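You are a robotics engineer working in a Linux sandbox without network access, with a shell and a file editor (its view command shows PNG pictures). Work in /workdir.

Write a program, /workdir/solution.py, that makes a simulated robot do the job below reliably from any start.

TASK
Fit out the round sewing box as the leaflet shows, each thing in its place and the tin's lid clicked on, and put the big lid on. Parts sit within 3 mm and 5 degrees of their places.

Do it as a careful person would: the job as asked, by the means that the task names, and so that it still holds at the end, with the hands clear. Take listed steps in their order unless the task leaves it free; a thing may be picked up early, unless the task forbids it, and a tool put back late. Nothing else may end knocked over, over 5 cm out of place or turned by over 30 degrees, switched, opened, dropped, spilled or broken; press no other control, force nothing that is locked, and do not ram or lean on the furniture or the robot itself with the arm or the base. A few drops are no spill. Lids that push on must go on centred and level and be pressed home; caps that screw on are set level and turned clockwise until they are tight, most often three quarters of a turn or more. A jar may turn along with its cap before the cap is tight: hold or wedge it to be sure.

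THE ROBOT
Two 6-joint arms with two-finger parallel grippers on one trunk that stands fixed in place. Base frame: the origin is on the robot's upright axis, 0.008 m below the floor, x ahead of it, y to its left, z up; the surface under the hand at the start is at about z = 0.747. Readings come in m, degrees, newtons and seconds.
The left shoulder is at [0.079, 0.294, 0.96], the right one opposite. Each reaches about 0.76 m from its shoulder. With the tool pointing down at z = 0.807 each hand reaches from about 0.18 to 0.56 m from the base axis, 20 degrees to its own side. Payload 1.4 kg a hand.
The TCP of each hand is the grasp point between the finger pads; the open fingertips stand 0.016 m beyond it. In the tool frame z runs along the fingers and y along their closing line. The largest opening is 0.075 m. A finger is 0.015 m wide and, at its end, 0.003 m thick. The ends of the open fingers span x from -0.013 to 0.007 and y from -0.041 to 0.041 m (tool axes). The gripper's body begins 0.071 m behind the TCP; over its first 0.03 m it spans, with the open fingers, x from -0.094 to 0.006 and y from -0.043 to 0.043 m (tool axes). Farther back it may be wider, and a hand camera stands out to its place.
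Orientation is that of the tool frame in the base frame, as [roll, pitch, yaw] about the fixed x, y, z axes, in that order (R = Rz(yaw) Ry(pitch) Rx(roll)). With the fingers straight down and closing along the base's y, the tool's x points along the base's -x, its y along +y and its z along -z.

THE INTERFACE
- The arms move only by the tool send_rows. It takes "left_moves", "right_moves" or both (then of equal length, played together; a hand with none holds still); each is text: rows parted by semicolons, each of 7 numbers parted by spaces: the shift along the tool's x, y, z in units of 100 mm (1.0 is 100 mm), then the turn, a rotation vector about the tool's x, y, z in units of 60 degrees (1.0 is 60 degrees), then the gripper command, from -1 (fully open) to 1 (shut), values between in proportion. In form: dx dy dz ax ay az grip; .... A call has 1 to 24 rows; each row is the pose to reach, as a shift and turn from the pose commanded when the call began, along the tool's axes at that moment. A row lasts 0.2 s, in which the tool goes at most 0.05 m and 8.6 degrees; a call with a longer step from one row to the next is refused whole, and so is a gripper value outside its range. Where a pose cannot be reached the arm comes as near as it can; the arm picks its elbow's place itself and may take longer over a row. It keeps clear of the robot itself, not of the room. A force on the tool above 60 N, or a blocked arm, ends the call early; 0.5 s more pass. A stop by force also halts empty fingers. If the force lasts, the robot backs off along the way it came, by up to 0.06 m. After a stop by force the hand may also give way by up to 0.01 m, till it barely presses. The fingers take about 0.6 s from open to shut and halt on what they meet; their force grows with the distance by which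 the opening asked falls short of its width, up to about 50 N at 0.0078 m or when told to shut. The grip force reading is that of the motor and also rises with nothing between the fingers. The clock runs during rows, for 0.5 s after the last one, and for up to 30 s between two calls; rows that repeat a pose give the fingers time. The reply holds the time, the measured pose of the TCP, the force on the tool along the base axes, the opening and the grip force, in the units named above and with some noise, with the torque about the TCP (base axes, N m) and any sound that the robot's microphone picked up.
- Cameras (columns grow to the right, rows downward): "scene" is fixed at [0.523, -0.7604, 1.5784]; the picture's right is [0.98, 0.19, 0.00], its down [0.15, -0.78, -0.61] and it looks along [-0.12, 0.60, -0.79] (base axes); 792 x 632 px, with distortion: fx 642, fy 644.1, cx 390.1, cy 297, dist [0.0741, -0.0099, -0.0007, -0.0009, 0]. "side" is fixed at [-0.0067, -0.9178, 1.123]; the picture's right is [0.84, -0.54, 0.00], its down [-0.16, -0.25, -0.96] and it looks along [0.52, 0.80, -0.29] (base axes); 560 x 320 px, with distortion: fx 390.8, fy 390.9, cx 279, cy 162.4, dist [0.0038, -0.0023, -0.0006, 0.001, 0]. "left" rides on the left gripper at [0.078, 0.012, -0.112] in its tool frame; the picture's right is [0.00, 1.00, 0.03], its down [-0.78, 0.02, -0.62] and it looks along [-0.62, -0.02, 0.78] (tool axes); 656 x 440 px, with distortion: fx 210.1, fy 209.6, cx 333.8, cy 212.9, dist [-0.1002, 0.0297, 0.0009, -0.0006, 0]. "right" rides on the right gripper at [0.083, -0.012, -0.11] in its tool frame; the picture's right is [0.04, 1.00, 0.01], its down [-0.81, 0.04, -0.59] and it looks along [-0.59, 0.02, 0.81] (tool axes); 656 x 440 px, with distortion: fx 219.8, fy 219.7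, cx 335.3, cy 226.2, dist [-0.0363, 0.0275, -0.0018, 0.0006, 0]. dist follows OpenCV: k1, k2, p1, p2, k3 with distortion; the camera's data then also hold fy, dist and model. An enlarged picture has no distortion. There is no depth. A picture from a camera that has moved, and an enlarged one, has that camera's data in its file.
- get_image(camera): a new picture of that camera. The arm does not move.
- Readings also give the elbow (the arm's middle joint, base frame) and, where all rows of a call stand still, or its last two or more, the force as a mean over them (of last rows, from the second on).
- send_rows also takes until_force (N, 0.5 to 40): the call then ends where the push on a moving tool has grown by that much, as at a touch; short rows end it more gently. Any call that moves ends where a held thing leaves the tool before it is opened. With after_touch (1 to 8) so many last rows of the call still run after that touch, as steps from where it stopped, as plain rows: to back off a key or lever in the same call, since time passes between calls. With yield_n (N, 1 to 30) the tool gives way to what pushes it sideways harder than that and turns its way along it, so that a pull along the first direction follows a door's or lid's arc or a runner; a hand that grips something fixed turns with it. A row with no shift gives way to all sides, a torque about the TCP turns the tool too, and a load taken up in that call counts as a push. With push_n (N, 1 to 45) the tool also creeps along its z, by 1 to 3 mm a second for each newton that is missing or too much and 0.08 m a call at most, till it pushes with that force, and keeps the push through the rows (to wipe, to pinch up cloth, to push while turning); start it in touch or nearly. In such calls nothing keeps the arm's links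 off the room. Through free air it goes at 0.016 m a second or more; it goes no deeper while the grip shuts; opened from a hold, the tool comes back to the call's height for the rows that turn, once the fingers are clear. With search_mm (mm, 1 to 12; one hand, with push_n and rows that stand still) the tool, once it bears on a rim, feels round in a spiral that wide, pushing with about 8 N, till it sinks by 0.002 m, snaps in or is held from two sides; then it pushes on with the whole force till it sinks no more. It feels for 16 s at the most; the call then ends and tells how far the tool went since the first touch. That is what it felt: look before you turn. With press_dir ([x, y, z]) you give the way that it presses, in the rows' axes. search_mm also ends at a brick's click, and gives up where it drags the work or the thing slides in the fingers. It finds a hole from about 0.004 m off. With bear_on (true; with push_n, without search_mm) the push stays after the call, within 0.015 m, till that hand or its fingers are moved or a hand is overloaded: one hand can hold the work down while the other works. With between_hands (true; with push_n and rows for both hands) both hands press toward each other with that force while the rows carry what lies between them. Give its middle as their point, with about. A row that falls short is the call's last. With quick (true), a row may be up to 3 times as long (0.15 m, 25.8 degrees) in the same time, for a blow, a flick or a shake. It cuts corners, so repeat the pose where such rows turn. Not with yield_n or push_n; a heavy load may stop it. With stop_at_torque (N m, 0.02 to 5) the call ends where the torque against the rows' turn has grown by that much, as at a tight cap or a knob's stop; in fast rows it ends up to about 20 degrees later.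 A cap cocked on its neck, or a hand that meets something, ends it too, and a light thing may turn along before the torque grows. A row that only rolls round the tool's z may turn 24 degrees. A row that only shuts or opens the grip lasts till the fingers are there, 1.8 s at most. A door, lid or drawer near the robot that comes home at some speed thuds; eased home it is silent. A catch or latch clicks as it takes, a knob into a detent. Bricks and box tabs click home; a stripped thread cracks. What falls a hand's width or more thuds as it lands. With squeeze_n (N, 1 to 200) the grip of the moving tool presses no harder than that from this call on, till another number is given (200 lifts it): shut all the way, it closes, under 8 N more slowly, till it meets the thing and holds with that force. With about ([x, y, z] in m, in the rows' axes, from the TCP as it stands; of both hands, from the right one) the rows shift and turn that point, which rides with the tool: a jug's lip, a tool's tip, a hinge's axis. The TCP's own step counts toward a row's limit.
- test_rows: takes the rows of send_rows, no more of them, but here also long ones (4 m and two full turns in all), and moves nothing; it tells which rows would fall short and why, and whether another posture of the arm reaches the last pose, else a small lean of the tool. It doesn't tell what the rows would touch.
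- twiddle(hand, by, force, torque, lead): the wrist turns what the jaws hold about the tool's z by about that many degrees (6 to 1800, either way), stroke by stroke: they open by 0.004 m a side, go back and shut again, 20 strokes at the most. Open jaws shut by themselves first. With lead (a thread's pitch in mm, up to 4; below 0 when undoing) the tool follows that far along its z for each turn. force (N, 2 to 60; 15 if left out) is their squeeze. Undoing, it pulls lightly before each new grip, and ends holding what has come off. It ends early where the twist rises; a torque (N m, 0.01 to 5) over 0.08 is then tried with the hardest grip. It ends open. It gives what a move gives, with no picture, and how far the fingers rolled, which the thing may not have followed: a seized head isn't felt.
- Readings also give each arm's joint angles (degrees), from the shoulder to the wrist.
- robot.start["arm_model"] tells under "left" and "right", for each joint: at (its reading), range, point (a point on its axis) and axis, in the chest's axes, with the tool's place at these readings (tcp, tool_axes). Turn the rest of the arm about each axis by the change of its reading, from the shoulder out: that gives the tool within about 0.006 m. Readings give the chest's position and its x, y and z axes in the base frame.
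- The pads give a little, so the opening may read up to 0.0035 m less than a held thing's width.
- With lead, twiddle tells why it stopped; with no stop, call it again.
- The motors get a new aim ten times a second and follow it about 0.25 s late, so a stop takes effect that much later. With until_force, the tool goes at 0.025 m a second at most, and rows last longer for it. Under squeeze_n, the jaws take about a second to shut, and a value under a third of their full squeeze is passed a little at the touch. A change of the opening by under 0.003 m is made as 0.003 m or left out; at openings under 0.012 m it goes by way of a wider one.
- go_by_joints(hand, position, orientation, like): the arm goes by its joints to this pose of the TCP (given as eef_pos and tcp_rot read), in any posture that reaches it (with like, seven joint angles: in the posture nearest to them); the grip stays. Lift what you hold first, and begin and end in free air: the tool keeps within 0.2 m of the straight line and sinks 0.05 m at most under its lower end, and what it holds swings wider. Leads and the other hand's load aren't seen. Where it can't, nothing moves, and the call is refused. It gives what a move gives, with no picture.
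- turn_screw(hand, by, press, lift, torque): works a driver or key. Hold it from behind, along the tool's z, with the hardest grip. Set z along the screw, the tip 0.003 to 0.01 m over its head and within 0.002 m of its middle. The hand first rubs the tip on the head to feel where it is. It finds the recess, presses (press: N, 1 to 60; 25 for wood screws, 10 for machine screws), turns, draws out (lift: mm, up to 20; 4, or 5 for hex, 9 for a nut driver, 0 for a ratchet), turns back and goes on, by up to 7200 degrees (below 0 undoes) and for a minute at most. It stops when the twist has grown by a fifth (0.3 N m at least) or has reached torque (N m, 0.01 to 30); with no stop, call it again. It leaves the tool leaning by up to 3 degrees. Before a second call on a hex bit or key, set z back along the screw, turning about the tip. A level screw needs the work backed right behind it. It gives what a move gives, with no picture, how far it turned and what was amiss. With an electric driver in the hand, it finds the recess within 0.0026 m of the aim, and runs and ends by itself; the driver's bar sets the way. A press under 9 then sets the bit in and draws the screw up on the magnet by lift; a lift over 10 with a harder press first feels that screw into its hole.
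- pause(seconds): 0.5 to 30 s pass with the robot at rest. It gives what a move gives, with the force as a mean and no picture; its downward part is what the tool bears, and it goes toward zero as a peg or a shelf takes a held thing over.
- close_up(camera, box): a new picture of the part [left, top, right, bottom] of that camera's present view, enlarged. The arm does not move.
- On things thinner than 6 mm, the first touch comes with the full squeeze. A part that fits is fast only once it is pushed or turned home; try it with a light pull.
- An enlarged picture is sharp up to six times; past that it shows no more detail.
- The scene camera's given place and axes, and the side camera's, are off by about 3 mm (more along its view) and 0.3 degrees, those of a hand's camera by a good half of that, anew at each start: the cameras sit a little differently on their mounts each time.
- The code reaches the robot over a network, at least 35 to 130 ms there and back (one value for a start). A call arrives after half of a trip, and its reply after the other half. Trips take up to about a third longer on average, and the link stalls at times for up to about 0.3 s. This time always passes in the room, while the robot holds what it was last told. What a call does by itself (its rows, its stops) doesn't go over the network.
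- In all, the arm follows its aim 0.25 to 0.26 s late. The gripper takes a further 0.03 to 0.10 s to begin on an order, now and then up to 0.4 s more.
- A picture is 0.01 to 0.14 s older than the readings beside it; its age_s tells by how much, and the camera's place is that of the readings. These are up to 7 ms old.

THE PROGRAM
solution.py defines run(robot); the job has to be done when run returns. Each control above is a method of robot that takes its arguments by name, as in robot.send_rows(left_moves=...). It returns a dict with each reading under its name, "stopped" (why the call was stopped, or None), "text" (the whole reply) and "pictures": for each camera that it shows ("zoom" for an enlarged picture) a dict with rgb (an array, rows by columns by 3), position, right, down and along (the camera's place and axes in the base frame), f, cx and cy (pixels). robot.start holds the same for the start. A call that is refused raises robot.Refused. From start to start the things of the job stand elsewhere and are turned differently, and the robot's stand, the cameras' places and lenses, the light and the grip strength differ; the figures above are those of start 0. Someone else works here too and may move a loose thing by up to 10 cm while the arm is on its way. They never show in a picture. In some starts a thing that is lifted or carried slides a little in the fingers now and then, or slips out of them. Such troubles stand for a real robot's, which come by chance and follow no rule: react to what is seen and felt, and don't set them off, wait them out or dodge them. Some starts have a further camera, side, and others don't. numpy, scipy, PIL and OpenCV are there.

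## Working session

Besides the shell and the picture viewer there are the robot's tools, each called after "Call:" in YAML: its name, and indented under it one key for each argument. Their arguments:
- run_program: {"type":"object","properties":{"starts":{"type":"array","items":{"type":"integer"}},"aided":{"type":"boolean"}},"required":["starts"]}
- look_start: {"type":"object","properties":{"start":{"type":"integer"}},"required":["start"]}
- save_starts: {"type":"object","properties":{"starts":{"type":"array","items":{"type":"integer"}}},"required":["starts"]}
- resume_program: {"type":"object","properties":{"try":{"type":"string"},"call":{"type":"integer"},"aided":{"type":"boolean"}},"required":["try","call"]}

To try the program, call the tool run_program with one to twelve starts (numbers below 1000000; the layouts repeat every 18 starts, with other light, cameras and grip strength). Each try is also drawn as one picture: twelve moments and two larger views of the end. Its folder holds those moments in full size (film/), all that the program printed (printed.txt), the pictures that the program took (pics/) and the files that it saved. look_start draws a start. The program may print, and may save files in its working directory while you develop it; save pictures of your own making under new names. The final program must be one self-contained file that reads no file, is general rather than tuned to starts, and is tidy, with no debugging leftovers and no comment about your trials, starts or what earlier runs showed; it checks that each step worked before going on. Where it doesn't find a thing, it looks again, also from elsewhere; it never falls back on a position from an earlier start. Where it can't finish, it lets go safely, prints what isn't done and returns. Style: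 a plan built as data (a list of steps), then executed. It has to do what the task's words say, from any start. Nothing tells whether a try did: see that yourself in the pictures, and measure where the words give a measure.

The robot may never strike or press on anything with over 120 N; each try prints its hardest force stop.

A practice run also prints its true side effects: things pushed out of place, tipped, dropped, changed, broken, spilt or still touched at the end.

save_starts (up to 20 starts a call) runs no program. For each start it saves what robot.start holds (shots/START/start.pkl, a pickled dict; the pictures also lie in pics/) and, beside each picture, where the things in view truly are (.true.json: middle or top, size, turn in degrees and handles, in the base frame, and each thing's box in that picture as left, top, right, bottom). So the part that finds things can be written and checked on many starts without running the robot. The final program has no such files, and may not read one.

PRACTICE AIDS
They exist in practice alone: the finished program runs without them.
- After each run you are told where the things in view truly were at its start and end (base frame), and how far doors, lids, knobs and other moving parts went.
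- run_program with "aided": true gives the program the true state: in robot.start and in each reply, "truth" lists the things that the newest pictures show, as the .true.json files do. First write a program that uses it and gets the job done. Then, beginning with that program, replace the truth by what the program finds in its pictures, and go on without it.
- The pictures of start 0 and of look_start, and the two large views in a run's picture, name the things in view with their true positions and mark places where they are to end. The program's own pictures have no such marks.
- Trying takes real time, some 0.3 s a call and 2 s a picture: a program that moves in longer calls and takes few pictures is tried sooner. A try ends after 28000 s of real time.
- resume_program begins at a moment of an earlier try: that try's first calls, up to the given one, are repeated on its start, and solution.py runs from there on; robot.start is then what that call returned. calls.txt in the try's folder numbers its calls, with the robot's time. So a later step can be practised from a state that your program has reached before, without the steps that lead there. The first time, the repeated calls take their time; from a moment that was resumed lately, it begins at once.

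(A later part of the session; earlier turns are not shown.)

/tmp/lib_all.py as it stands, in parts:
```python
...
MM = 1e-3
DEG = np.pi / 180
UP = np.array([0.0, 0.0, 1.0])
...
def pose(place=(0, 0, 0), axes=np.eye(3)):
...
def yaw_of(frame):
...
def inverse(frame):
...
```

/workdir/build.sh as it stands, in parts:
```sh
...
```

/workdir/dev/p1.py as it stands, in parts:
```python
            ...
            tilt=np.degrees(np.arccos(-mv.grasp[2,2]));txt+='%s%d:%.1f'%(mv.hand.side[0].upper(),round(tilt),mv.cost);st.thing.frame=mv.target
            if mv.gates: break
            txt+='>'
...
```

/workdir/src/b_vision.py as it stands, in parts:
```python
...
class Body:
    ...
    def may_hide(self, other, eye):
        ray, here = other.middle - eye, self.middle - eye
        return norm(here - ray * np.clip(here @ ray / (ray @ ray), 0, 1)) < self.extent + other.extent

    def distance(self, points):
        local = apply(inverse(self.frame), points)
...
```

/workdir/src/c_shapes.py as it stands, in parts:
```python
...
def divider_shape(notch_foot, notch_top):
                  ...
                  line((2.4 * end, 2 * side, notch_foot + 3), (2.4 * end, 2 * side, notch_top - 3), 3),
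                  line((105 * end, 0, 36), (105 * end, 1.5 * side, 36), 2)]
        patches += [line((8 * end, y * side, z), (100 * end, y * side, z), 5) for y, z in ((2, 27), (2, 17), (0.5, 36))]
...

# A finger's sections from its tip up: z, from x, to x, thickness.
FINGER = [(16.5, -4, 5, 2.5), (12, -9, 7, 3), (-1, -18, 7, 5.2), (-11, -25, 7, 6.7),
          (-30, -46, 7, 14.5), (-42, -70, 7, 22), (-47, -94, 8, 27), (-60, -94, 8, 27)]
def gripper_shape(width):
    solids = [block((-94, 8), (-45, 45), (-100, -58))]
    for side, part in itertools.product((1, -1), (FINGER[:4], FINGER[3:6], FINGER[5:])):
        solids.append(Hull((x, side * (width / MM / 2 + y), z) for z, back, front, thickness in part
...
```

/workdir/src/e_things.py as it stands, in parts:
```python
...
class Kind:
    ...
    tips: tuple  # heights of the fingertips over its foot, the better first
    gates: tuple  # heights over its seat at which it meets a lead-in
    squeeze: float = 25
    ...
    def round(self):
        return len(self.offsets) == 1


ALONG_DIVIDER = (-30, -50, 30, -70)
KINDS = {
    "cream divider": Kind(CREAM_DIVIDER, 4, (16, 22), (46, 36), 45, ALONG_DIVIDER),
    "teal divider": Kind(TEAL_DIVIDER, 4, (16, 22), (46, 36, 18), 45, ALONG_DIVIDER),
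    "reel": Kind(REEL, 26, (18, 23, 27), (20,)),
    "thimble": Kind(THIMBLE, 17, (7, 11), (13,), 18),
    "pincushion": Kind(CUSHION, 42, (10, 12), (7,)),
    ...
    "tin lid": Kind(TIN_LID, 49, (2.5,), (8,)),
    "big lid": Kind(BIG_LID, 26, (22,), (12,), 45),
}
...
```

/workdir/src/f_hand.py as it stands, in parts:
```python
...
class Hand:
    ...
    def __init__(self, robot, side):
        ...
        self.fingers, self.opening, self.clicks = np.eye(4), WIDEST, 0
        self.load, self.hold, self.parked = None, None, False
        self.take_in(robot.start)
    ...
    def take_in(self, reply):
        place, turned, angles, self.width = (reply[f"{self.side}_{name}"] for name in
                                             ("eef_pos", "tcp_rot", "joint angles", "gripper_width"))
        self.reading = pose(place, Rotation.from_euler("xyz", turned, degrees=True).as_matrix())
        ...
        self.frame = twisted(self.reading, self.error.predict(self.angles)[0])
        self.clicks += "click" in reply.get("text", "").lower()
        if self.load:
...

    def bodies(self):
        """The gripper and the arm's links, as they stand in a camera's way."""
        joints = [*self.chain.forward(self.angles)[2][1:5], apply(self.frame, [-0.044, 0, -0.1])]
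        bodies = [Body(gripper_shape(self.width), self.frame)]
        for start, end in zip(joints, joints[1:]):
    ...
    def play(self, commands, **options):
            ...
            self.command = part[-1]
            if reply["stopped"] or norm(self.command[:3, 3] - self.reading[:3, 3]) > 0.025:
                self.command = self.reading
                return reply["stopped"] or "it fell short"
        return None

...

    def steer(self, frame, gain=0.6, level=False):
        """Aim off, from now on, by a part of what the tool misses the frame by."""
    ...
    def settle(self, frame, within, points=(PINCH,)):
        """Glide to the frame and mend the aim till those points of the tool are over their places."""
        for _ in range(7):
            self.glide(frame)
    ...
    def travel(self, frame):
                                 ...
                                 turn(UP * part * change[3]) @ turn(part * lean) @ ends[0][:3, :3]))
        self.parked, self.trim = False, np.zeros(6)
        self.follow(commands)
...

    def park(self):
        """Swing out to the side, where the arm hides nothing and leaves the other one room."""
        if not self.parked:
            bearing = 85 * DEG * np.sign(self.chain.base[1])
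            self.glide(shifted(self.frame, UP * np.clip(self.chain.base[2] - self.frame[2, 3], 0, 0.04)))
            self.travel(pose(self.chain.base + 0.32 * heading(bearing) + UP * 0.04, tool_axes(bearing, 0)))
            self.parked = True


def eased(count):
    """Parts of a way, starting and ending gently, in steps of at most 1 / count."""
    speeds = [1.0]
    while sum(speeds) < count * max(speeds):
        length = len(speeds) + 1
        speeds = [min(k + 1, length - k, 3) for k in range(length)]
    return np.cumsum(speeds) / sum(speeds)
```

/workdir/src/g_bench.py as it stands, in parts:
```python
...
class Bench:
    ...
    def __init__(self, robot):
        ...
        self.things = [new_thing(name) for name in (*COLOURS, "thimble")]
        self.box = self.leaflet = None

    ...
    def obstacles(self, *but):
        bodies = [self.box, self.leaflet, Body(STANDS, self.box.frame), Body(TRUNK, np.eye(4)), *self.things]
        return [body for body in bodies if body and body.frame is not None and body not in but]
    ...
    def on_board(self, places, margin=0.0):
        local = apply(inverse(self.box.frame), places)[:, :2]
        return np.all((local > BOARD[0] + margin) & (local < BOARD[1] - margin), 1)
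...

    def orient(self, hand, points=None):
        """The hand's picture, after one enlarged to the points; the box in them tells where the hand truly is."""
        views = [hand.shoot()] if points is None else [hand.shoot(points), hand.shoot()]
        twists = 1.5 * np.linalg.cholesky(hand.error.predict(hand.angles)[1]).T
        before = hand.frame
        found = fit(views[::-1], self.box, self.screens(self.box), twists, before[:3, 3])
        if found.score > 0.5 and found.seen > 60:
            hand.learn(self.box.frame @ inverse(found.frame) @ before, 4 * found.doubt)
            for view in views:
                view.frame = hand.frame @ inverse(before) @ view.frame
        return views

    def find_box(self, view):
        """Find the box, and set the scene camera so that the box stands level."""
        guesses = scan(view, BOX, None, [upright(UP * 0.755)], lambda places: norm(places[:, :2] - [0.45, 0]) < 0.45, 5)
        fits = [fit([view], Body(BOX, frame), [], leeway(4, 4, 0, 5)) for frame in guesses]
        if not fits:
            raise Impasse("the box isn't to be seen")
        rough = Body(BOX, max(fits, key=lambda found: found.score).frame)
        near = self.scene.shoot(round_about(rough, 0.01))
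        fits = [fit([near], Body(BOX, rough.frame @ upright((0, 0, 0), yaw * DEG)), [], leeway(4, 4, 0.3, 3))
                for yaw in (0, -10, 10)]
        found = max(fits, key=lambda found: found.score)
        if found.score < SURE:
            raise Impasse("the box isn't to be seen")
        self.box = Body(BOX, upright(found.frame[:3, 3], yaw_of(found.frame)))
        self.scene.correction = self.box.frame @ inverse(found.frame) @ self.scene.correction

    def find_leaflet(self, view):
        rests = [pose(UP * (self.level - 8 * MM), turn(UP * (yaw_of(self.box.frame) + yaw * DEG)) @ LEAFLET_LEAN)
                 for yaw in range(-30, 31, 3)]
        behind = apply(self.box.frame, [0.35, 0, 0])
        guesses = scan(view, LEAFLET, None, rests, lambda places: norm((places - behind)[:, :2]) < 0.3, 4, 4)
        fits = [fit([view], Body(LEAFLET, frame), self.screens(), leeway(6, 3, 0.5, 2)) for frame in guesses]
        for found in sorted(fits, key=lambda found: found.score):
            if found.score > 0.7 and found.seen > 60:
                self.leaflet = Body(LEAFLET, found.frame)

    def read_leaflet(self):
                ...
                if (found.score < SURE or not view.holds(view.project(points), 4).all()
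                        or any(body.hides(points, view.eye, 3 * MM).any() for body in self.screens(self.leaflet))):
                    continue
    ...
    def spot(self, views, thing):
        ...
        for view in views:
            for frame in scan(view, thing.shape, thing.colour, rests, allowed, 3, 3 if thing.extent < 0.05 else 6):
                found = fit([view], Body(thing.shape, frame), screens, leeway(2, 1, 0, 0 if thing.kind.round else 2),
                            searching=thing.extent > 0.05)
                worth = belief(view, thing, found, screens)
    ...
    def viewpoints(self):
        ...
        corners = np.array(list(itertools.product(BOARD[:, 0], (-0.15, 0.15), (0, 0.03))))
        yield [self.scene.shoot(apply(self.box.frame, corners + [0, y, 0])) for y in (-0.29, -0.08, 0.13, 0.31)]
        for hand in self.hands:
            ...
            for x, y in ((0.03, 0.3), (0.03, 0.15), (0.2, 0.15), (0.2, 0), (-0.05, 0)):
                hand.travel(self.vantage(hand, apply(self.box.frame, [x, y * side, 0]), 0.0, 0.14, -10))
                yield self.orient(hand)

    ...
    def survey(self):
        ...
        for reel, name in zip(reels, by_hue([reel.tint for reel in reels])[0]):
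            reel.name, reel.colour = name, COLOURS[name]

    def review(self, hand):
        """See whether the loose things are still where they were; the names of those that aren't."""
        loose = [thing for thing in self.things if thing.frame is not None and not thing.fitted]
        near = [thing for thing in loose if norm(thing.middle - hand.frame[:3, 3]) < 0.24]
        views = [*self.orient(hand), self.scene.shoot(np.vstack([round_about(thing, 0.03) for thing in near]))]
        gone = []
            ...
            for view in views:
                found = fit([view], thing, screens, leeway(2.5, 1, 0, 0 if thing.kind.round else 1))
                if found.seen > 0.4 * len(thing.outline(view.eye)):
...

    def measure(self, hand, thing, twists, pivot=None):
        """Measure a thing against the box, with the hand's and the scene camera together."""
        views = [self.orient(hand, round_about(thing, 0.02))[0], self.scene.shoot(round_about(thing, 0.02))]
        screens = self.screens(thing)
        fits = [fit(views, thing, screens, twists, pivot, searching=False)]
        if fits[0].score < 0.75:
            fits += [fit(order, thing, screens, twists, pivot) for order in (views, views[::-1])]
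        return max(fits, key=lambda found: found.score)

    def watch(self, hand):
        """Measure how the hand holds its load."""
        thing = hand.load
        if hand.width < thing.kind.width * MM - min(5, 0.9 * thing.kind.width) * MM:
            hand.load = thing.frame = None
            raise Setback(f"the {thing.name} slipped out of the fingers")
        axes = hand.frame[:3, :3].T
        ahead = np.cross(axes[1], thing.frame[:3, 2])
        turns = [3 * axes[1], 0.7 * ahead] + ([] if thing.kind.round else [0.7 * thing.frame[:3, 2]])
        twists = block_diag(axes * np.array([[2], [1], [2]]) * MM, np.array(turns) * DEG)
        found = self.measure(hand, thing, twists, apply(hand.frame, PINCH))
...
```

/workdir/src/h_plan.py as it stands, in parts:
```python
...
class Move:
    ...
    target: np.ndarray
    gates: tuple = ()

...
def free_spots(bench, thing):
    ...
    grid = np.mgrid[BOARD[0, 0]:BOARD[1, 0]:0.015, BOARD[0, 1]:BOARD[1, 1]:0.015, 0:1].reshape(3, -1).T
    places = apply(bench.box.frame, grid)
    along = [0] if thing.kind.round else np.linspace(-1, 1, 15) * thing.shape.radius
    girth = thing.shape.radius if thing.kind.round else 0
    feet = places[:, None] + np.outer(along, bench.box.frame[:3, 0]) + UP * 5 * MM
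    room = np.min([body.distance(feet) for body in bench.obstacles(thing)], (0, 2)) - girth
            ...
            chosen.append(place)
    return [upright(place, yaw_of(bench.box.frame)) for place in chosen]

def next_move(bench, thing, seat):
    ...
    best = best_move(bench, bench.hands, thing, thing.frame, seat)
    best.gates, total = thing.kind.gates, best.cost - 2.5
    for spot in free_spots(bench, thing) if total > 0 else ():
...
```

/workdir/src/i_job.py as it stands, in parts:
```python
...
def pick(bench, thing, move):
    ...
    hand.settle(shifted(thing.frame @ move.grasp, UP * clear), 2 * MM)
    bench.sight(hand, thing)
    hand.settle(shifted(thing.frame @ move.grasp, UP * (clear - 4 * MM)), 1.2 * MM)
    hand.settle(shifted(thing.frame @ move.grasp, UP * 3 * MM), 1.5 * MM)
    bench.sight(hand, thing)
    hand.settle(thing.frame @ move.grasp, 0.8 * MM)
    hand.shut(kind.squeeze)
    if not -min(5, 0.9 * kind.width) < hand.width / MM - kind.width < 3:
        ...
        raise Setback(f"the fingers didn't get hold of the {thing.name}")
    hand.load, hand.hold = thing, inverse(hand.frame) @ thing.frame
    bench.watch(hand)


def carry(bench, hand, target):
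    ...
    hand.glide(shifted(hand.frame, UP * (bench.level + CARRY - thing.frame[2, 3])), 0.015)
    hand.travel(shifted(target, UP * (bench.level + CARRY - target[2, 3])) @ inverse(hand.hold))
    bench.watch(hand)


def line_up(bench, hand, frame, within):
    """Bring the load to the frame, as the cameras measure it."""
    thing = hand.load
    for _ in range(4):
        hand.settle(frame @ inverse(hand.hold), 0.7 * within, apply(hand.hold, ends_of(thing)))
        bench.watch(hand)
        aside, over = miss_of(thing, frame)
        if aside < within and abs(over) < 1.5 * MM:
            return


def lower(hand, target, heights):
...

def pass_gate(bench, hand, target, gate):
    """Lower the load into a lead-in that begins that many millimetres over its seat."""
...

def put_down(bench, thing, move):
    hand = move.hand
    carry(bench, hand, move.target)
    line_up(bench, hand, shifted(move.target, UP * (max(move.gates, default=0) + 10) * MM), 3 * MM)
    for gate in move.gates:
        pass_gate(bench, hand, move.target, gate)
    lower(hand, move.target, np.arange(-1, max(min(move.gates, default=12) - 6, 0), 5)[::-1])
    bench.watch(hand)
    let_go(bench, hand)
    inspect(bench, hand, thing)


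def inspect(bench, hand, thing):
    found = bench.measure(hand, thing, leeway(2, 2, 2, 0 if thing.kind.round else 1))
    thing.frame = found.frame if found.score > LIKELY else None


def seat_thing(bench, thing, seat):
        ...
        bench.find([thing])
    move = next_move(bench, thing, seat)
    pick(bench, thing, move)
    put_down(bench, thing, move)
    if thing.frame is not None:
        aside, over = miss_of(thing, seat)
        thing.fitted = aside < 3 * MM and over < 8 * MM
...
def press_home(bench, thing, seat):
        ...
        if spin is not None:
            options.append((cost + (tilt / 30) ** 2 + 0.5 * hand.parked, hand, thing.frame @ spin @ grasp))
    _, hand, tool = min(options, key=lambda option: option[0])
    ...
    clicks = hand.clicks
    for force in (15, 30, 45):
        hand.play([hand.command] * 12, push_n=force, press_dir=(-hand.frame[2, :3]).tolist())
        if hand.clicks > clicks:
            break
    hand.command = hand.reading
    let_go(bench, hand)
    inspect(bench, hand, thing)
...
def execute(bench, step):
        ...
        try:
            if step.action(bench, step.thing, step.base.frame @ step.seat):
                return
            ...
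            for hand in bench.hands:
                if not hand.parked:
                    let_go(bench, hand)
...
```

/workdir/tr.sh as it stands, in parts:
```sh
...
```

View /workdir/v/a.png

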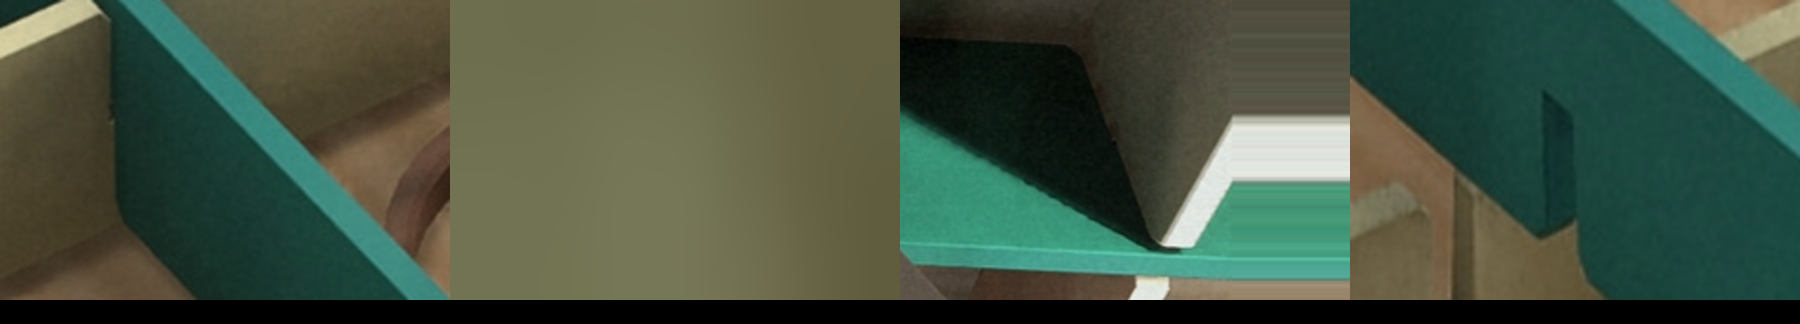

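```bash
cd /workdir; rm -rf runs/00[2-7]*/pics; cat > dev/ed.py <<'EOF'
import re
class F:
    def __init__(s,c):
        import glob;s.p=glob.glob('/workdir/src/%s_*.py'%c)[0];s.s=open(s.p).read()
    def __enter__(s): return s
    def __exit__(s,e,*a):
        if not e: open(s.p,'w').write(s.s)
    def r(s,a,b):
        assert s.s.count(a)>=1,a;s.s=s.s.replace(a,b)
    def span(s,name):
        m=re.search(r'^( *)def %s\(.*\n(?:(?:\1 +.*)?\n)*'%name,s.s,re.M);assert m,name
        return m.start(),m.start()+len(m.group(0).rstrip('\n'))+1
    def f(s,name,new):
        a,b=s.span(name);rest=s.s[b:]
        s.s=s.s[:a]+(new.lstrip('\n')+rest if new else rest.lstrip('\n'))
EOF
cd dev; python - <<'EOF'
from ed import F
with F('c') as e:
    e.r('''                  line((105 * end, 0, 36), (105 * end, 1.5 * side, 36), 2)]''','''                  line((105 * end, 0, 36), (105 * end, 1.2 * side, 36), 3),
                  line((105 * end, 0, 0), (105 * end, 1.2 * side, 0), 3)]''')
    e.r('''    solids = [block((-94, 8), (-45, 45), (-100, -58))]
    for side, part''','''    solids = [block((-94, 8), (-45, 45), (-100, -58))]
    for side, part''')
    e.r('''
# A finger's sections''','''CAMERA_BOOM = Shape(0.17, 0.0, [block((66, 96), (-26, 26), (-128, -96)), block((-20, 80), (-16, 16), (-122, -104))])

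# A finger's sections''')
with F('e') as e:
    e.r("gates: tuple  # heights over its seat at which it meets a lead-in","gate: float  # the height over its seat at which it begins to go in")
    e.r("(46, 36, 18)","46");e.r("(46, 36)","46");e.r("(20,))","20)");e.r("(13,),","13,");e.r("(7,))","7)");e.r("(8,))","8)");e.r("(12,), 45","12, 45")
    e.r('''        return len(self.offsets) == 1
''','''        return len(self.offsets) == 1

    @property
    def large(self):
        return self.shape.radius > 0.05

    def leeway(self, shift, height, lean=0.0, spin=1.5):
        return leeway(shift, height, lean, 0 if self.round else spin)
''')
with F('f') as e:
    e.r('''self.clicks += "click" in reply.get("text", "").lower()''','''self.clicks += any(sound in reply["text"].partition("heard:")[2] for sound in ("snap", "click"))''')
    e.r("self.load, self.hold, self.parked = None, None, False","self.load = self.hold = self.post = None")
    e.r("self.parked, self.trim = False, np.zeros(6)","self.post, self.trim = None, np.zeros(6)")
    e.r('''    def bodies(self):
        """The gripper and the arm's links, as they stand in a camera's way."""''','''    def bodies(self):
        """The gripper, its camera and the arm's links, as they stand in a camera's way."""''')
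    e.r("bodies = [Body(gripper_shape(self.width), self.frame)]","bodies = [Body(gripper_shape(self.width), self.frame), Body(CAMERA_BOOM, self.frame)]")
    e.r('''            if reply["stopped"] or norm(self.command[:3, 3] - self.reading[:3, 3]) > 0.025:
                self.command = self.reading
                return reply["stopped"] or "it fell short"
''','''            if reply["stopped"]:
                self.command, self.trim = self.reading, np.zeros(6)
                return reply["stopped"]
''')
    e.r("def steer(self, frame, gain=0.6","def steer(self, frame, gain=0.5")
    e.r("for _ in range(7):","for _ in range(4):")
    e.f('park','''
    def park(self):
        """Swing out to the side, where the arm hides nothing and leaves the other one room."""
        if self.post != "parked":
            bearing = 85 * DEG * np.sign(self.chain.base[1])
            self.travel(pose(self.chain.base + 0.32 * heading(bearing) + UP * 0.04, tool_axes(bearing, 0)))
            self.post = "parked"

    def look_on(self, point):
        """Stand off to the side, with the point in the camera's sight."""
        outward = np.sign(self.chain.base[1])
        for bearing in outward * np.arange(0, 90, 5) * DEG:
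            place = (self.chain.base + 0.33 * heading(bearing)) * [1, 1, 0] + UP * (point[2] + 0.19)
            way = (point - place)[:2]
            if norm(way) > 0.32:
                break
        yaw = bearing + np.clip(np.arctan2(way[1], way[0]) + outward * 20 * DEG - bearing, -80 * DEG, 80 * DEG)
        self.travel(pose(place, tool_axes(yaw, 40 * DEG)))
        self.post = "looking on"
''')
with F('b') as e:
    e.r('''        ray, here = other.middle - eye, self.middle - eye
        return norm(here - ray * np.clip(here @ ray / (ray @ ray), 0, 1)) < self.extent + other.extent
''','''        ray, here = other.middle - eye, self.middle - eye
        return (norm(here - ray * np.clip(here @ ray / (ray @ ray), 0, 1)) < self.extent + other.extent
                and not (self.shape is CAMERA_BOOM and self.distance(eye) < 0.01))
''')
with F('g') as e:
    e.r("self.box = self.leaflet = None","self.board = self.box = self.leaflet = None")
    e.r("Body(STANDS, self.box.frame)","Body(STANDS, self.board)")
    e.r("local = apply(inverse(self.box.frame), places)","local = apply(inverse(self.board), places)")
    e.r("apply(self.box.frame, corners","apply(self.board, corners");e.r("apply(self.box.frame, [x, y * side","apply(self.board, [x, y * side")
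    e.r('''        self.scene.correction = self.box.frame @''','''        self.board = self.box.frame
        self.scene.correction = self.box.frame @''')
    e.r('''or any(body.hides(points, view.eye, 3 * MM).any() for body in self.screens(self.leaflet))):''','''or any(body.may_hide(self.leaflet, view.eye) and body.hides(points, view.eye, 3 * MM).any()
                               for body in self.screens(self.leaflet))):''')
    e.r("leeway(2, 1, 0, 0 if thing.kind.round else 2),\n                            searching=thing.extent > 0.05)","thing.kind.leeway(2, 1), None, thing.kind.large)")
    e.r("3 if thing.extent < 0.05 else 6","6 if thing.kind.large else 3")
    e.r("leeway(2.5, 1, 0, 0 if thing.kind.round else 1)","thing.kind.leeway(2.5, 1)")
    e.r("views = [*self.orient(hand), self.scene","views = [*self.orient(hand)[0], self.scene")
    e.r("yield self.orient(hand)","yield self.orient(hand)[0]")
    e.f('orient','''
    def orient(self, hand, points=None):
        """Learn from the box in the hand's picture where the hand truly is. Returns that picture, after one
        enlarged to the points, and whether they showed enough of the box for fine work."""
        views = [hand.shoot()] if points is None else [hand.shoot(points), hand.shoot()]
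        twists = 1.5 * np.linalg.cholesky(hand.error.predict(hand.angles)[1]).T
        before = hand.frame
        found = fit(views[::-1], self.box, self.screens(self.box), twists, before[:3, 3])
        if found.score < 0.65 and found.seen > 200:
            found = max(found, fit(views[::-1], self.box, self.screens(self.box), leeway(5, 5, 2, 2), before[:3, 3]),
                        key=lambda found: found.score)
        if found.score < 0.5 or found.seen < 60:
            return views, False
        hand.learn(self.box.frame @ inverse(found.frame) @ before, 4 * found.doubt)
        for view in views:
            view.frame = hand.frame @ inverse(before) @ view.frame
        return views, found.seen > 250

    def follow_box(self, *things):
        """See where the loose box has slid to. Returns the pictures, from cameras at rest, that show it."""
        points = np.vstack([round_about(body, 0.01) for body in (self.box, *things)])
        views = [camera.shoot(points) for camera in (self.scene, *(h for h in self.hands if h.post == "looking on"))]
        screens = self.screens(self.box)
        found = fit(views, self.box, screens, leeway(1, 0, 0, 0.5), searching=False)
        for shift in (4, 20):
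            if found.score < 0.7:
                wider = fit(views, self.box, screens, leeway(shift, 0, 0, shift / 2))
                found = wider if wider.score > found.score + 0.05 else found
        if found.score > 0.5 and norm(twist_between(self.box.frame, found.frame) * np.repeat([1, 0.07], 3)) * found.seen > 0.06:
            motion = found.frame @ inverse(self.box.frame)
            held = [hand.load for hand in self.hands]
            for body in [thing for thing in self.things if self.in_box(thing) and thing not in held] + [self.box]:
                body.frame = motion @ body.frame
        return views if found.score > 0.5 else []

    def in_box(self, thing):
        return thing.frame is not None and norm((thing.middle - self.box.middle)[:2]) < BOX.radius
''')
    e.f('sight','''
    def sight(self, hand, thing, twists):
        """Measure from close by where a thing stands against the hand."""
        found = fit([hand.shoot(round_about(thing, 0.015))], thing, self.screens(thing), twists)
        if found.score < LIKELY and found.seen > 20:
            thing.frame = None
            raise Setback(f"the {thing.name} isn't where it was")
        thing.frame = found.frame
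''')
    e.f('measure','''
    def measure(self, hand, thing, twists, pivot=None):
        """Measure a thing against the box, with all the cameras that see it."""
        views = self.follow_box(thing)
        (close, _), exact = self.orient(hand, round_about(thing, 0.02))
        if exact or not views or not self.in_box(thing):
            views.insert(0, close)
        screens = self.screens(thing)
        best = fit(views, thing, screens, twists, pivot, searching=False)
        for wider, first in itertools.product((1.5, 5), range(len(views))):
            if best.score < (0.8 if wider < 2 else 0.65):
                found = fit(views[first:] + views[:first], thing, screens, wider * twists, pivot)
                best = found if found.score > best.score + 0.02 * wider else best
        return best
''')
    e.r("turns = [3 * axes[1], 0.7 * ahead] + ([] if thing.kind.round else [0.7 * thing","turns = [1.5 * axes[1], 0.4 * ahead] + ([] if thing.kind.round else [0.4 * thing")
    e.r("[[2], [1], [2]]","[[1], [0.5], [1]]")
    e.r('''            reel.name, reel.colour = name, COLOURS[name]
''','''            reel.name, reel.colour = name, COLOURS[name]
        for hand in self.hands[::-1]:
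            self.employ(hand)
''')
with F('h') as e:
    e.r("gates: tuple = ()","gate: float = 0");e.r("best.gates, total = thing.kind.gates","best.gate, total = thing.kind.gate")
    e.r("apply(bench.box.frame, grid)","apply(bench.board, grid)");e.r("bench.box.frame[:3, 0]","bench.board[:3, 0]");e.r("yaw_of(bench.box.frame)","yaw_of(bench.board)")
with F('i') as e:
    e.r('''    bench.sight(hand, thing)
    hand.settle(shifted(thing.frame @ move.grasp, UP * (clear - 4 * MM)), 1.2 * MM)
    hand.settle(shifted(thing.frame @ move.grasp, UP * 3 * MM), 1.5 * MM)
    bench.sight(hand, thing)
    hand.settle(thing.frame @ move.grasp, 0.8 * MM)
''','''    bench.sight(hand, thing, kind.leeway(3, 1.5))
    hand.settle(shifted(thing.frame @ move.grasp, UP * (clear - 4 * MM)), 1.5 * MM)
    hand.settle(shifted(thing.frame @ move.grasp, UP * 4 * MM), 2 * MM)
    bench.sight(hand, thing, kind.leeway(2, 1))
    hand.settle(thing.frame @ move.grasp, 1.1 * MM)
''')
    e.r('''    hand.load, hand.hold = thing, inverse(hand.frame) @ thing.frame
    bench.watch(hand)
''','''    bench.sight(hand, thing, kind.leeway(1, 0.1))
    hand.load, hand.hold = thing, inverse(hand.frame) @ thing.frame
''')
    e.r('''inverse(hand.hold))
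    bench.watch(hand)


def line_up''','''inverse(hand.hold))
    if thing.kind.large and bench.in_box(thing):
        other, = (other for other in bench.hands if other is not hand)
        other.look_on(bench.box.frame[:3, 3])
        bench.orient(other, round_about(bench.box, 0.01))
    bench.watch(hand)


def line_up''')
    e.f('line_up','''
def line_up(bench, hand, frame, within):
    """Bring the load to the frame, as the cameras measure it."""
    thing = hand.load
    for _ in range(4):
        hand.settle(frame @ inverse(hand.hold), 0.9 * within, apply(hand.hold, ends_of(thing)))
        bench.watch(hand)
        aside, over = miss_of(thing, frame)
        if aside < within and abs(over) < 2 * within:
            return
''')
    e.f('lower','''
def lower(bench, hand, target, gate):
    """Lower the load to the target till it is there or something holds it up; whether it is there."""
    thing = hand.load
    heights = [*np.arange(gate - 1, 0, -5), -3]
    for number, height in enumerate(heights):
        aim = shifted(target, UP * height * MM)
        hand.glide(aim @ inverse(hand.hold), 3 * MM)
        if thing.kind.large and number in (1, 3) and height > 0:
            bench.watch(hand)
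        if miss_of(thing, aim)[1] > 6.5 * MM:
            break
        hand.steer(aim @ inverse(hand.hold), 0.25, level=True)
    bench.watch(hand)
    return miss_of(thing, target)[1] < max(3.5, gate / 4) * MM
''')
    e.f('pass_gate','')
    e.f('put_down','''
def put_down(bench, thing, move):
    hand = move.hand
    carry(bench, hand, move.target)
    for attempt in range(8):
        aim = shifted(move.target, heading(2.4 * attempt) * 0.5 * MM * np.sqrt(max(attempt - 1, 0)))
        in_box = inverse(bench.box.frame) @ aim
        target = (lambda: bench.box.frame @ in_box) if move.gate else (lambda: aim)
        line_up(bench, hand, lambda: shifted(target(), UP * (move.gate + 5) * MM), (1 if move.gate else 2.5) * MM)
        if lower(bench, hand, target, move.gate):
            break
    else:
        raise Setback(f"the {thing.name} doesn't go down")
    let_go(bench, hand)
    inspect(bench, hand, thing)
''')
    e.r("hand.settle(frame @ inverse(hand.hold), 0.9","hand.settle(frame() @ inverse(hand.hold), 0.9");e.r("miss_of(thing, frame)","miss_of(thing, frame())")
    e.r("aim = shifted(target, UP * height * MM)","aim = shifted(target(), UP * height * MM)");e.r("return miss_of(thing, target)[1] <","return miss_of(thing, target())[1] <")
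    e.r("leeway(2, 2, 2, 0 if thing.kind.round else 1)","thing.kind.leeway(1.5, 1.5, 1, 0.5)")
    e.r('''    move = next_move(bench, thing, seat)
''','''    move = next_move(bench, thing, seat())
''')
    e.r("miss_of(thing, seat)","miss_of(thing, seat())")
    e.r("step.action(bench, step.thing, step.base.frame @ step.seat)","step.action(bench, step.thing, lambda: step.base.frame @ step.seat)")
    e.r("0.5 * hand.parked","0.5 * bool(hand.post)");e.r("if not hand.parked:","if not hand.post:")
    e.r('''    for force in (15, 30, 45):
        hand.play([hand.command] * 12, push_n=force, press_dir=(-hand.frame[2, :3]).tolist())
        if hand.clicks > clicks:
            break
    hand.command = hand.reading
''','''    for depth in np.arange(6, 80, 6) * MM:
        hand.glide(shifted(tool, -UP * depth), 3 * MM)
        hand.steer(tool, 0.4, level=True)
        if hand.clicks > clicks or hand.force[2] > 48:
            break
''')
with F('f') as e:
    e.r('''        place, turned, angles, self.width = (reply[f"{self.side}_{name}"] for name in
                                             ("eef_pos", "tcp_rot", "joint angles", "gripper_width"))''','''        place, turned, angles, self.width, self.force = (
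            reply[f"{self.side}_{name}"] for name in ("eef_pos", "tcp_rot", "joint angles", "gripper_width", "ft_force"))''')
EOF
sed -i 's/m\.gates/m.gate/' hook.py; sed -i 's/mv\.gates/mv.gate/' p1.py; cd ..; ./build.sh
```

```text
(no output)
```

Call:
run_program:
  starts: [11,4,5,10,16,8,1,14]
  aided: true

```text
start 11: the program did not end by itself; ended at 11 s after 8 calls; force stops 0; side effects: none; picture: runs/008_start11/film.png
truly, at the start (base frame, m): cream divider middle [0.38, 0.366, 0.775], turned 21.0 degrees; teal divider middle [0.376, 0.317, 0.775], turned -175.0 degrees; red cotton reel middle [0.411, 0.12, 0.775], turned -5.0 degrees; orange cotton reel middle [0.435, 0.2, 0.775], turned -40.0 degrees; yellow cotton reel middle [0.394, 0.272, 0.775], turned -88.0 degrees; purple cotton reel middle [0.356, 0.253, 0.775], turned 133.0 degrees; blue cotton reel middle [0.252, 0.088, 0.775], turned -78.0 degrees; green cotton reel middle [0.304, 0.275, 0.775], turned 100.0 degrees; thimble middle [0.287, 0.182, 0.768], turned -177.0 degrees; thimble middle [0.369, 0.132, 0.768], turned 92.0 degrees; pincushion middle [0.455, 0.248, 0.775], turned -87.0 degrees; button tin middle [0.493, 0.194, 0.771], turned -90.0 degrees; sewing box lid middle [0.362, -0.34, 0.777], turned 145.0 degrees; button tin lid middle [0.509, 0.106, 0.763], turned 88.0 degrees; round sewing box middle [0.381, -0.029, 0.783], turned -85.0 degrees; sewing project board middle [0.406, -0.026, 0.757], turned -85.0 degrees
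truly, at the end (base frame, m): cream divider middle [0.38, 0.366, 0.775], turned 21.0 degrees; teal divider middle [0.376, 0.317, 0.775], turned -175.0 degrees; red cotton reel middle [0.411, 0.12, 0.775], turned -5.0 degrees; orange cotton reel middle [0.435, 0.2, 0.775], turned -40.0 degrees; yellow cotton reel middle [0.394, 0.272, 0.775], turned -88.0 degrees; purple cotton reel middle [0.356, 0.253, 0.775], turned 133.0 degrees; blue cotton reel middle [0.252, 0.088, 0.775], turned -78.0 degrees; green cotton reel middle [0.304, 0.275, 0.775], turned 100.0 degrees; thimble middle [0.287, 0.182, 0.768], turned -177.0 degrees; thimble middle [0.369, 0.132, 0.768], turned 92.0 degrees; pincushion middle [0.455, 0.248, 0.775], turned -87.0 degrees; button tin middle [0.493, 0.194, 0.771], turned -90.0 degrees; sewing box lid middle [0.362, -0.34, 0.777], turned 145.0 degrees; button tin lid middle [0.509, 0.106, 0.763], turned 88.0 degrees

start 4: the program did not end by itself; ended at 11 s after 8 calls; force stops 0; side effects: none; picture: runs/008_start4/film.png
truly, at the start (base frame, m): cream divider middle [0.442, 0.24, 0.77], turned 5.0 degrees; teal divider middle [0.438, 0.284, 0.771], turned 5.0 degrees; red cotton reel middle [0.444, 0.189, 0.77], turned 130.0 degrees; orange cotton reel middle [0.467, 0.03, 0.77], turned 62.0 degrees; yellow cotton reel middle [0.332, 0.153, 0.77], turned -94.0 degrees; green cotton reel middle [0.383, 0.143, 0.77], turned -174.0 degrees; blue cotton reel middle [0.474, 0.126, 0.77], turned 79.0 degrees; purple cotton reel middle [0.402, 0.038, 0.77], turned -35.0 degrees; thimble middle [0.493, 0.054, 0.763], turned 44.0 degrees; thimble middle [0.593, -0.186, 0.763], turned -133.0 degrees; pincushion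 middle [0.524, 0.192, 0.77], turned -180.0 degrees; button tin middle [0.525, 0.103, 0.766], turned 88.0 degrees; sewing box lid middle [0.415, -0.386, 0.772], turned 140.0 degrees; button tin lid middle [0.571, 0.023, 0.758], turned -47.0 degrees; round sewing box middle [0.449, -0.106, 0.778], turned -85.0 degrees; sewing project board middle [0.474, -0.104, 0.752], turned -85.0 degrees
truly, at the end (base frame, m): cream divider middle [0.442, 0.24, 0.77], turned 5.0 degrees; teal divider middle [0.438, 0.284, 0.771], turned 5.0 degrees; red cotton reel middle [0.444, 0.189, 0.77], turned 130.0 degrees; orange cotton reel middle [0.467, 0.03, 0.77], turned 62.0 degrees; yellow cotton reel middle [0.332, 0.153, 0.77], turned -94.0 degrees; green cotton reel middle [0.383, 0.143, 0.77], turned -174.0 degrees; blue cotton reel middle [0.474, 0.126, 0.77], turned 79.0 degrees; purple cotton reel middle [0.402, 0.038, 0.77], turned -35.0 degrees; thimble middle [0.493, 0.054, 0.763], turned 44.0 degrees; thimble middle [0.593, -0.186, 0.763], turned -133.0 degrees; pincushion middle [0.524, 0.192, 0.77], turned -180.0 degrees; button tin middle [0.525, 0.103, 0.766], turned 88.0 degrees; sewing box lid middle [0.415, -0.386, 0.772], turned 140.0 degrees; button tin lid middle [0.571, 0.023, 0.758], turned -47.0 degrees

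start 5: the program did not end by itself; ended at 45 s after 11 calls; force stops 0; side effects: none; picture: runs/008_start5/film.png
truly, at the start (base frame, m): cream divider middle [0.415, 0.237, 0.775], turned 174.0 degrees; teal divider middle [0.41, 0.193, 0.775], turned 174.0 degrees; red cotton reel middle [0.336, 0.132, 0.775], turned -53.0 degrees; orange cotton reel middle [0.358, 0.055, 0.775], turned -132.0 degrees; yellow cotton reel middle [0.316, 0.005, 0.775], turned 40.0 degrees; purple cotton reel middle [0.388, 0.013, 0.775], turned 19.0 degrees; blue cotton reel middle [0.4, 0.153, 0.775], turned 126.0 degrees; green cotton reel middle [0.291, 0.145, 0.775], turned 55.0 degrees; thimble middle [0.293, 0.09, 0.768], turned 146.0 degrees; thimble middle [0.408, 0.046, 0.768], turned 84.0 degrees; pincushion middle [0.477, 0.123, 0.775], turned 35.0 degrees; button tin middle [0.482, 0.049, 0.771], turned -44.0 degrees; sewing box lid middle [0.241, -0.421, 0.777], turned 152.0 degrees; button tin lid middle [0.497, -0.074, 0.762], turned -164.0 degrees; round sewing box middle [0.35, -0.148, 0.783], turned -96.0 degrees; sewing project board middle [0.375, -0.151, 0.757], turned -96.0 degrees
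truly, at the end (base frame, m): cream divider middle [0.415, 0.237, 0.775], turned 174.0 degrees; teal divider middle [0.41, 0.193, 0.775], turned 174.0 degrees; red cotton reel middle [0.336, 0.132, 0.775], turned -53.0 degrees; orange cotton reel middle [0.358, 0.055, 0.775], turned -132.0 degrees; yellow cotton reel middle [0.316, 0.005, 0.775], turned 40.0 degrees; purple cotton reel middle [0.388, 0.013, 0.775], turned 19.0 degrees; blue cotton reel middle [0.4, 0.153, 0.775], turned 126.0 degrees; green cotton reel middle [0.291, 0.145, 0.775], turned 55.0 degrees; thimble middle [0.293, 0.09, 0.768], turned 146.0 degrees; thimble middle [0.408, 0.046, 0.768], turned 84.0 degrees; pincushion middle [0.477, 0.123, 0.775], turned 35.0 degrees; button tin middle [0.482, 0.049, 0.771], turned -44.0 degrees; sewing box lid middle [0.241, -0.421, 0.777], turned 152.0 degrees; button tin lid middle [0.497, -0.074, 0.762], turned -164.0 degrees; round sewing box middle [0.35, -0.148, 0.783], turned -96.0 degrees; sewing project board middle [0.375, -0.151, 0.757], turned -96.0 degrees

start 10: the program ran to its end; ended at 813 s after 724 calls; force stops 0; side effects: none; picture: runs/008_start10/film.png
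truly, at the start (base frame, m): cream divider middle [0.414, 0.2, 0.773], turned -1.0 degrees; teal divider middle [0.413, 0.263, 0.773], turned -1.0 degrees; red cotton reel middle [0.376, 0.085, 0.773], turned -125.0 degrees; orange cotton reel middle [0.42, 0.116, 0.773], turned -32.0 degrees; yellow cotton reel middle [0.424, 0.022, 0.773], turned 161.0 degrees; green cotton reel middle [0.338, 0.026, 0.773], turned 100.0 degrees; blue cotton reel middle [0.307, 0.13, 0.773], turned -153.0 degrees; purple cotton reel middle [0.346, 0.154, 0.773], turned -22.0 degrees; thimble middle [0.459, 0.06, 0.766], turned 4.0 degrees; thimble middle [0.458, 0.03, 0.766], turned -17.0 degrees; pincushion middle [0.493, 0.162, 0.773], turned -80.0 degrees; button tin middle [0.529, 0.076, 0.769], turned -101.0 degrees; sewing box lid middle [0.432, -0.403, 0.775], turned -146.0 degrees; button tin lid middle [0.546, -0.005, 0.76], turned -124.0 degrees; round sewing box middle [0.381, -0.127, 0.781], turned -91.0 degrees; sewing project board middle [0.406, -0.127, 0.755], turned -91.0 degrees
truly, at the end (base frame, m): cream divider middle [0.383, -0.126, 0.779], turned -91.0 degrees; teal divider middle [0.383, -0.126, 0.779], turned -1.0 degrees; red cotton reel middle [0.405, -0.059, 0.779], turned -175.0 degrees; orange cotton reel middle [0.433, -0.078, 0.779], turned -31.0 degrees; yellow cotton reel middle [0.451, -0.105, 0.779], turned -160.0 degrees; green cotton reel middle [0.45, -0.149, 0.779], turned 151.0 degrees; blue cotton reel middle [0.432, -0.177, 0.779], turned -162.0 degrees; purple cotton reel middle [0.404, -0.194, 0.779], turned -82.0 degrees; thimble middle [0.365, -0.048, 0.772], turned -47.0 degrees; thimble middle [0.305, -0.107, 0.772],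 turned -97.0 degrees; pincushion middle [0.345, -0.089, 0.779], turned -130.0 degrees; button tin middle [0.338, -0.168, 0.775], turned -141.0 degrees; sewing box lid middle [0.381, -0.126, 0.815], turned -106.0 degrees; button tin lid middle [0.338, -0.168, 0.786], turned -123.0 degrees
The box is fitted out and closed.
calls 724 pics 360 sim 813 real 1166 cpu 134

start 16: the program ran to its end; ended at 734 s after 668 calls; force stops 0; side effects: none; picture: runs/008_start16/film.png
truly, at the start (base frame, m): cream divider middle [0.43, 0.194, 0.773], turned 177.0 degrees; teal divider middle [0.458, 0.255, 0.773], turned 174.0 degrees; red cotton reel middle [0.336, 0.135, 0.773], turned 124.0 degrees; orange cotton reel middle [0.448, 0.019, 0.773], turned -143.0 degrees; yellow cotton reel middle [0.439, 0.069, 0.773], turned -137.0 degrees; green cotton reel middle [0.316, 0.059, 0.773], turned 36.0 degrees; blue cotton reel middle [0.497, 0.148, 0.773], turned -11.0 degrees; purple cotton reel middle [0.432, 0.143, 0.773], turned 121.0 degrees; thimble middle [0.398, 0.063, 0.766], turned -20.0 degrees; thimble middle [0.369, 0.053, 0.766], turned 131.0 degrees; pincushion middle [0.55, 0.144, 0.773], turned -127.0 degrees; button tin middle [0.562, 0.072, 0.769], turned -72.0 degrees; sewing box lid middle [0.305, -0.382, 0.775], turned -138.0 degrees; button tin lid middle [0.558, -0.047, 0.761], turned -45.0 degrees; round sewing box middle [0.389, -0.129, 0.781], turned -96.0 degrees; sewing project board middle [0.414, -0.132, 0.755], turned -96.0 degrees
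truly, at the end (base frame, m): cream divider middle [0.393, -0.127, 0.779], turned 84.0 degrees; teal divider middle [0.393, -0.127, 0.779], turned 174.0 degrees; red cotton reel middle [0.421, -0.063, 0.779], turned 154.0 degrees; orange cotton reel middle [0.448, -0.083, 0.779], turned 156.0 degrees; yellow cotton reel middle [0.462, -0.112, 0.779], turned -88.0 degrees; green cotton reel middle [0.457, -0.155, 0.779], turned 69.0 degrees; blue cotton reel middle [0.438, -0.182, 0.779], turned -44.0 degrees; purple cotton reel middle [0.408, -0.196, 0.779], turned 62.0 degrees; thimble middle [0.318, -0.102, 0.772], turned -100.0 degrees; thimble middle [0.382, -0.049, 0.772], turned 118.0 degrees; pincushion middle [0.358, -0.085, 0.779], turned -156.0 degrees; button tin middle [0.347, -0.166, 0.775], turned -120.0 degrees; sewing box lid middle [0.393, -0.128, 0.815], turned -77.0 degrees; button tin lid middle [0.347, -0.166, 0.787], turned -54.0 degrees
red reel onto its peg: no longer where it was: orange reel
The box is fitted out and closed.
calls 668 pics 337 sim 734 real 1126 cpu 145

start 8: the program ran to its end; ended at 783 s after 598 calls; force stops 0; side effects: none; picture: runs/008_start8/film.png
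truly, at the start (base frame, m): cream divider middle [0.533, 0.128, 0.763], turned 174.0 degrees; teal divider middle [0.538, 0.173, 0.763], turned 174.0 degrees; red cotton reel middle [0.499, 0.011, 0.763], turned 179.0 degrees; orange cotton reel middle [0.499, 0.068, 0.763], turned 142.0 degrees; yellow cotton reel middle [0.56, 0.063, 0.763], turned 75.0 degrees; purple cotton reel middle [0.592, -0.021, 0.763], turned -62.0 degrees; blue cotton reel middle [0.411, -0.012, 0.763], turned -155.0 degrees; green cotton reel middle [0.409, 0.095, 0.763], turned 157.0 degrees; thimble middle [0.614, -0.203, 0.756], turned 111.0 degrees; thimble middle [0.444, -0.052, 0.756], turned 103.0 degrees; pincushion middle [0.61, 0.049, 0.763], turned -156.0 degrees; button tin middle [0.654, -0.042, 0.759], turned 0.0 degrees; sewing box lid middle [0.381, -0.466, 0.765], turned -25.0 degrees; button tin lid middle [0.631, -0.144, 0.75], turned -172.0 degrees; round sewing box middle [0.471, -0.212, 0.771], turned -96.0 degrees; sewing project board middle [0.496, -0.215, 0.745], turned -96.0 degrees
truly, at the end (base frame, m): cream divider middle [0.472, -0.211, 0.769], turned -96.0 degrees; teal divider middle [0.473, -0.211, 0.769], turned 174.0 degrees; red cotton reel middle [0.502, -0.147, 0.769], turned 129.0 degrees; orange cotton reel middle [0.528, -0.167, 0.769], turned 76.0 degrees; yellow cotton reel middle [0.542, -0.197, 0.769], turned -26.0 degrees; purple cotton reel middle [0.537, -0.24, 0.769], turned -12.0 degrees; blue cotton reel middle [0.516, -0.267, 0.769], turned -155.0 degrees; green cotton reel middle [0.486, -0.281, 0.769], turned 106.0 degrees; thimble middle [0.463, -0.133, 0.762], turned 122.0 degrees; thimble middle [0.398, -0.184, 0.762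], turned 155.0 degrees; pincushion middle [0.439, -0.17, 0.769], turned 174.0 degrees; button tin middle [0.709, -0.041, 0.747], turned 12.0 degrees; sewing box lid middle [0.381, -0.466, 0.765], turned -25.0 degrees; button tin lid middle [0.631, -0.144, 0.75], turned -172.0 degrees
cream divider into its guides: no longer where it was: pincushion
tin into its ring: the fingers didn't get hold of the tin
tin into its ring: no longer where it was: tin
Stopped: neither hand can take the tin to its place
Not done: tin into its ring; tin's lid onto the tin; tin's lid clicked on; big lid onto the box
calls 598 pics 293 sim 783 real 1177 cpu 231

start 1: the program ran to its end; ended at 756 s after 696 calls; force stops 0; side effects: none; picture: runs/008_start1/film.png
truly, at the start (base frame, m): cream divider middle [0.482, 0.169, 0.777], turned -2.0 degrees; teal divider middle [0.484, 0.214, 0.777], turned -2.0 degrees; red cotton reel middle [0.415, 0.049, 0.777], turned -69.0 degrees; orange cotton reel middle [0.357, 0.107, 0.777], turned -58.0 degrees; yellow cotton reel middle [0.464, 0.101, 0.777], turned 125.0 degrees; green cotton reel middle [0.409, 0.116, 0.777], turned 153.0 degrees; blue cotton reel middle [0.367, -0.028, 0.777], turned -110.0 degrees; purple cotton reel middle [0.597, -0.154, 0.777], turned -132.0 degrees; thimble middle [0.465, -0.012, 0.77], turned -16.0 degrees; thimble middle [0.341, 0.02, 0.77], turned -29.0 degrees; pincushion middle [0.532, 0.119, 0.777], turned -77.0 degrees; button tin middle [0.534, -0.016, 0.773], turned 44.0 degrees; sewing box lid middle [0.338, -0.466, 0.779], turned 169.0 degrees; button tin lid middle [0.586, -0.051, 0.764], turned 56.0 degrees; round sewing box middle [0.444, -0.175, 0.785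], turned -92.0 degrees; sewing project board middle [0.469, -0.176, 0.759], turned -92.0 degrees
truly, at the end (base frame, m): cream divider middle [0.445, -0.176, 0.783], turned -92.0 degrees; teal divider middle [0.446, -0.177, 0.783], turned -2.0 degrees; red cotton reel middle [0.469, -0.11, 0.783], turned -119.0 degrees; orange cotton reel middle [0.498, -0.128, 0.783], turned -128.0 degrees; yellow cotton reel middle [0.513, -0.156, 0.783], turned 165.0 degrees; green cotton reel middle [0.512, -0.2, 0.783], turned 173.0 degrees; blue cotton reel middle [0.494, -0.227, 0.783], turned -109.0 degrees; purple cotton reel middle [0.466, -0.244, 0.783], turned -172.0 degrees; thimble middle [0.369, -0.155, 0.776], turned 13.0 degrees; pincushion middle [0.409, -0.138, 0.783], turned -107.0 degrees; button tin middle [0.401, -0.218, 0.779], turned -47.0 degrees; sewing box lid middle [0.446, -0.177, 0.819], turned -140.0 degrees; button tin lid middle [0.401, -0.218, 0.79], turned 18.0 degrees
The box is fitted out and closed.
calls 696 pics 341 sim 756 real 1142 cpu 149

start 14: the program ran to its end; ended at 433 s after 374 calls; force stops 0; side effects: sb blue is still touched; picture: runs/008_start14/film.png
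truly, at the start (base frame, m): cream divider middle [0.472, 0.256, 0.762], turned -2.0 degrees; teal divider middle [0.473, 0.301, 0.762], turned -2.0 degrees; red cotton reel middle [0.462, 0.2, 0.762], turned 78.0 degrees; orange cotton reel middle [0.518, 0.057, 0.762], turned -28.0 degrees; yellow cotton reel middle [0.576, -0.064, 0.762], turned -88.0 degrees; green cotton reel middle [0.404, 0.095, 0.762], turned 139.0 degrees; blue cotton reel middle [0.354, 0.208, 0.762], turned -120.0 degrees; purple cotton reel middle [0.39, 0.232, 0.762], turned -75.0 degrees; thimble middle [0.45, 0.059, 0.755], turned 137.0 degrees; thimble middle [0.517, 0.103, 0.755], turned 17.0 degrees; pincushion middle [0.551, 0.179, 0.762], turned -10.0 degrees; button tin middle [0.56, 0.117, 0.758], turned 43.0 degrees; sewing box lid middle [0.43, -0.38, 0.764], turned -94.0 degrees; button tin lid middle [0.573, 0.01, 0.749], turned -18.0 degrees; round sewing box middle [0.436, -0.088, 0.77], turned -92.0 degrees; sewing project board middle [0.461, -0.089, 0.744], turned -92.0 degrees
truly, at the end (base frame, m): cream divider middle [0.435, -0.089, 0.768], turned -92.0 degrees; teal divider middle [0.436, -0.088, 0.768], turned -2.0 degrees; red cotton reel middle [0.46, -0.022, 0.768], turned 88.0 degrees; orange cotton reel middle [0.488, -0.04, 0.768], turned -29.0 degrees; yellow cotton reel middle [0.504, -0.069, 0.768], turned -22.0 degrees; green cotton reel middle [0.503, -0.113, 0.768], turned 169.0 degrees; blue cotton reel middle [0.089, -0.617, 0.938], turned 96.0 degrees; purple cotton reel middle [0.39, 0.232, 0.762], turned -75.0 degrees; thimble middle [0.45, 0.059, 0.755], turned 137.0 degrees; thimble middle [0.517, 0.103, 0.755], turned 17.0 degrees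; pincushion middle [0.551, 0.179, 0.762], turned -10.0 degrees; button tin middle [0.56, 0.117, 0.758], turned 43.0 degrees; sewing box lid middle [0.43, -0.38, 0.764], turned -94.0 degrees; button tin lid middle [0.573, 0.01, 0.749], turned -18.0 degrees
blue reel onto its peg: the blue reel isn't where it was
Stopped: not found: blue reel
Not done: blue reel onto its peg; purple reel onto its peg; thimble 1 onto its stub; thimble 2 onto its stub; pincushion into its ring; tin into its ring; tin's lid onto the tin; tin's lid clicked on; big lid onto the box
calls 374 pics 192 sim 433 real 687 cpu 96
```

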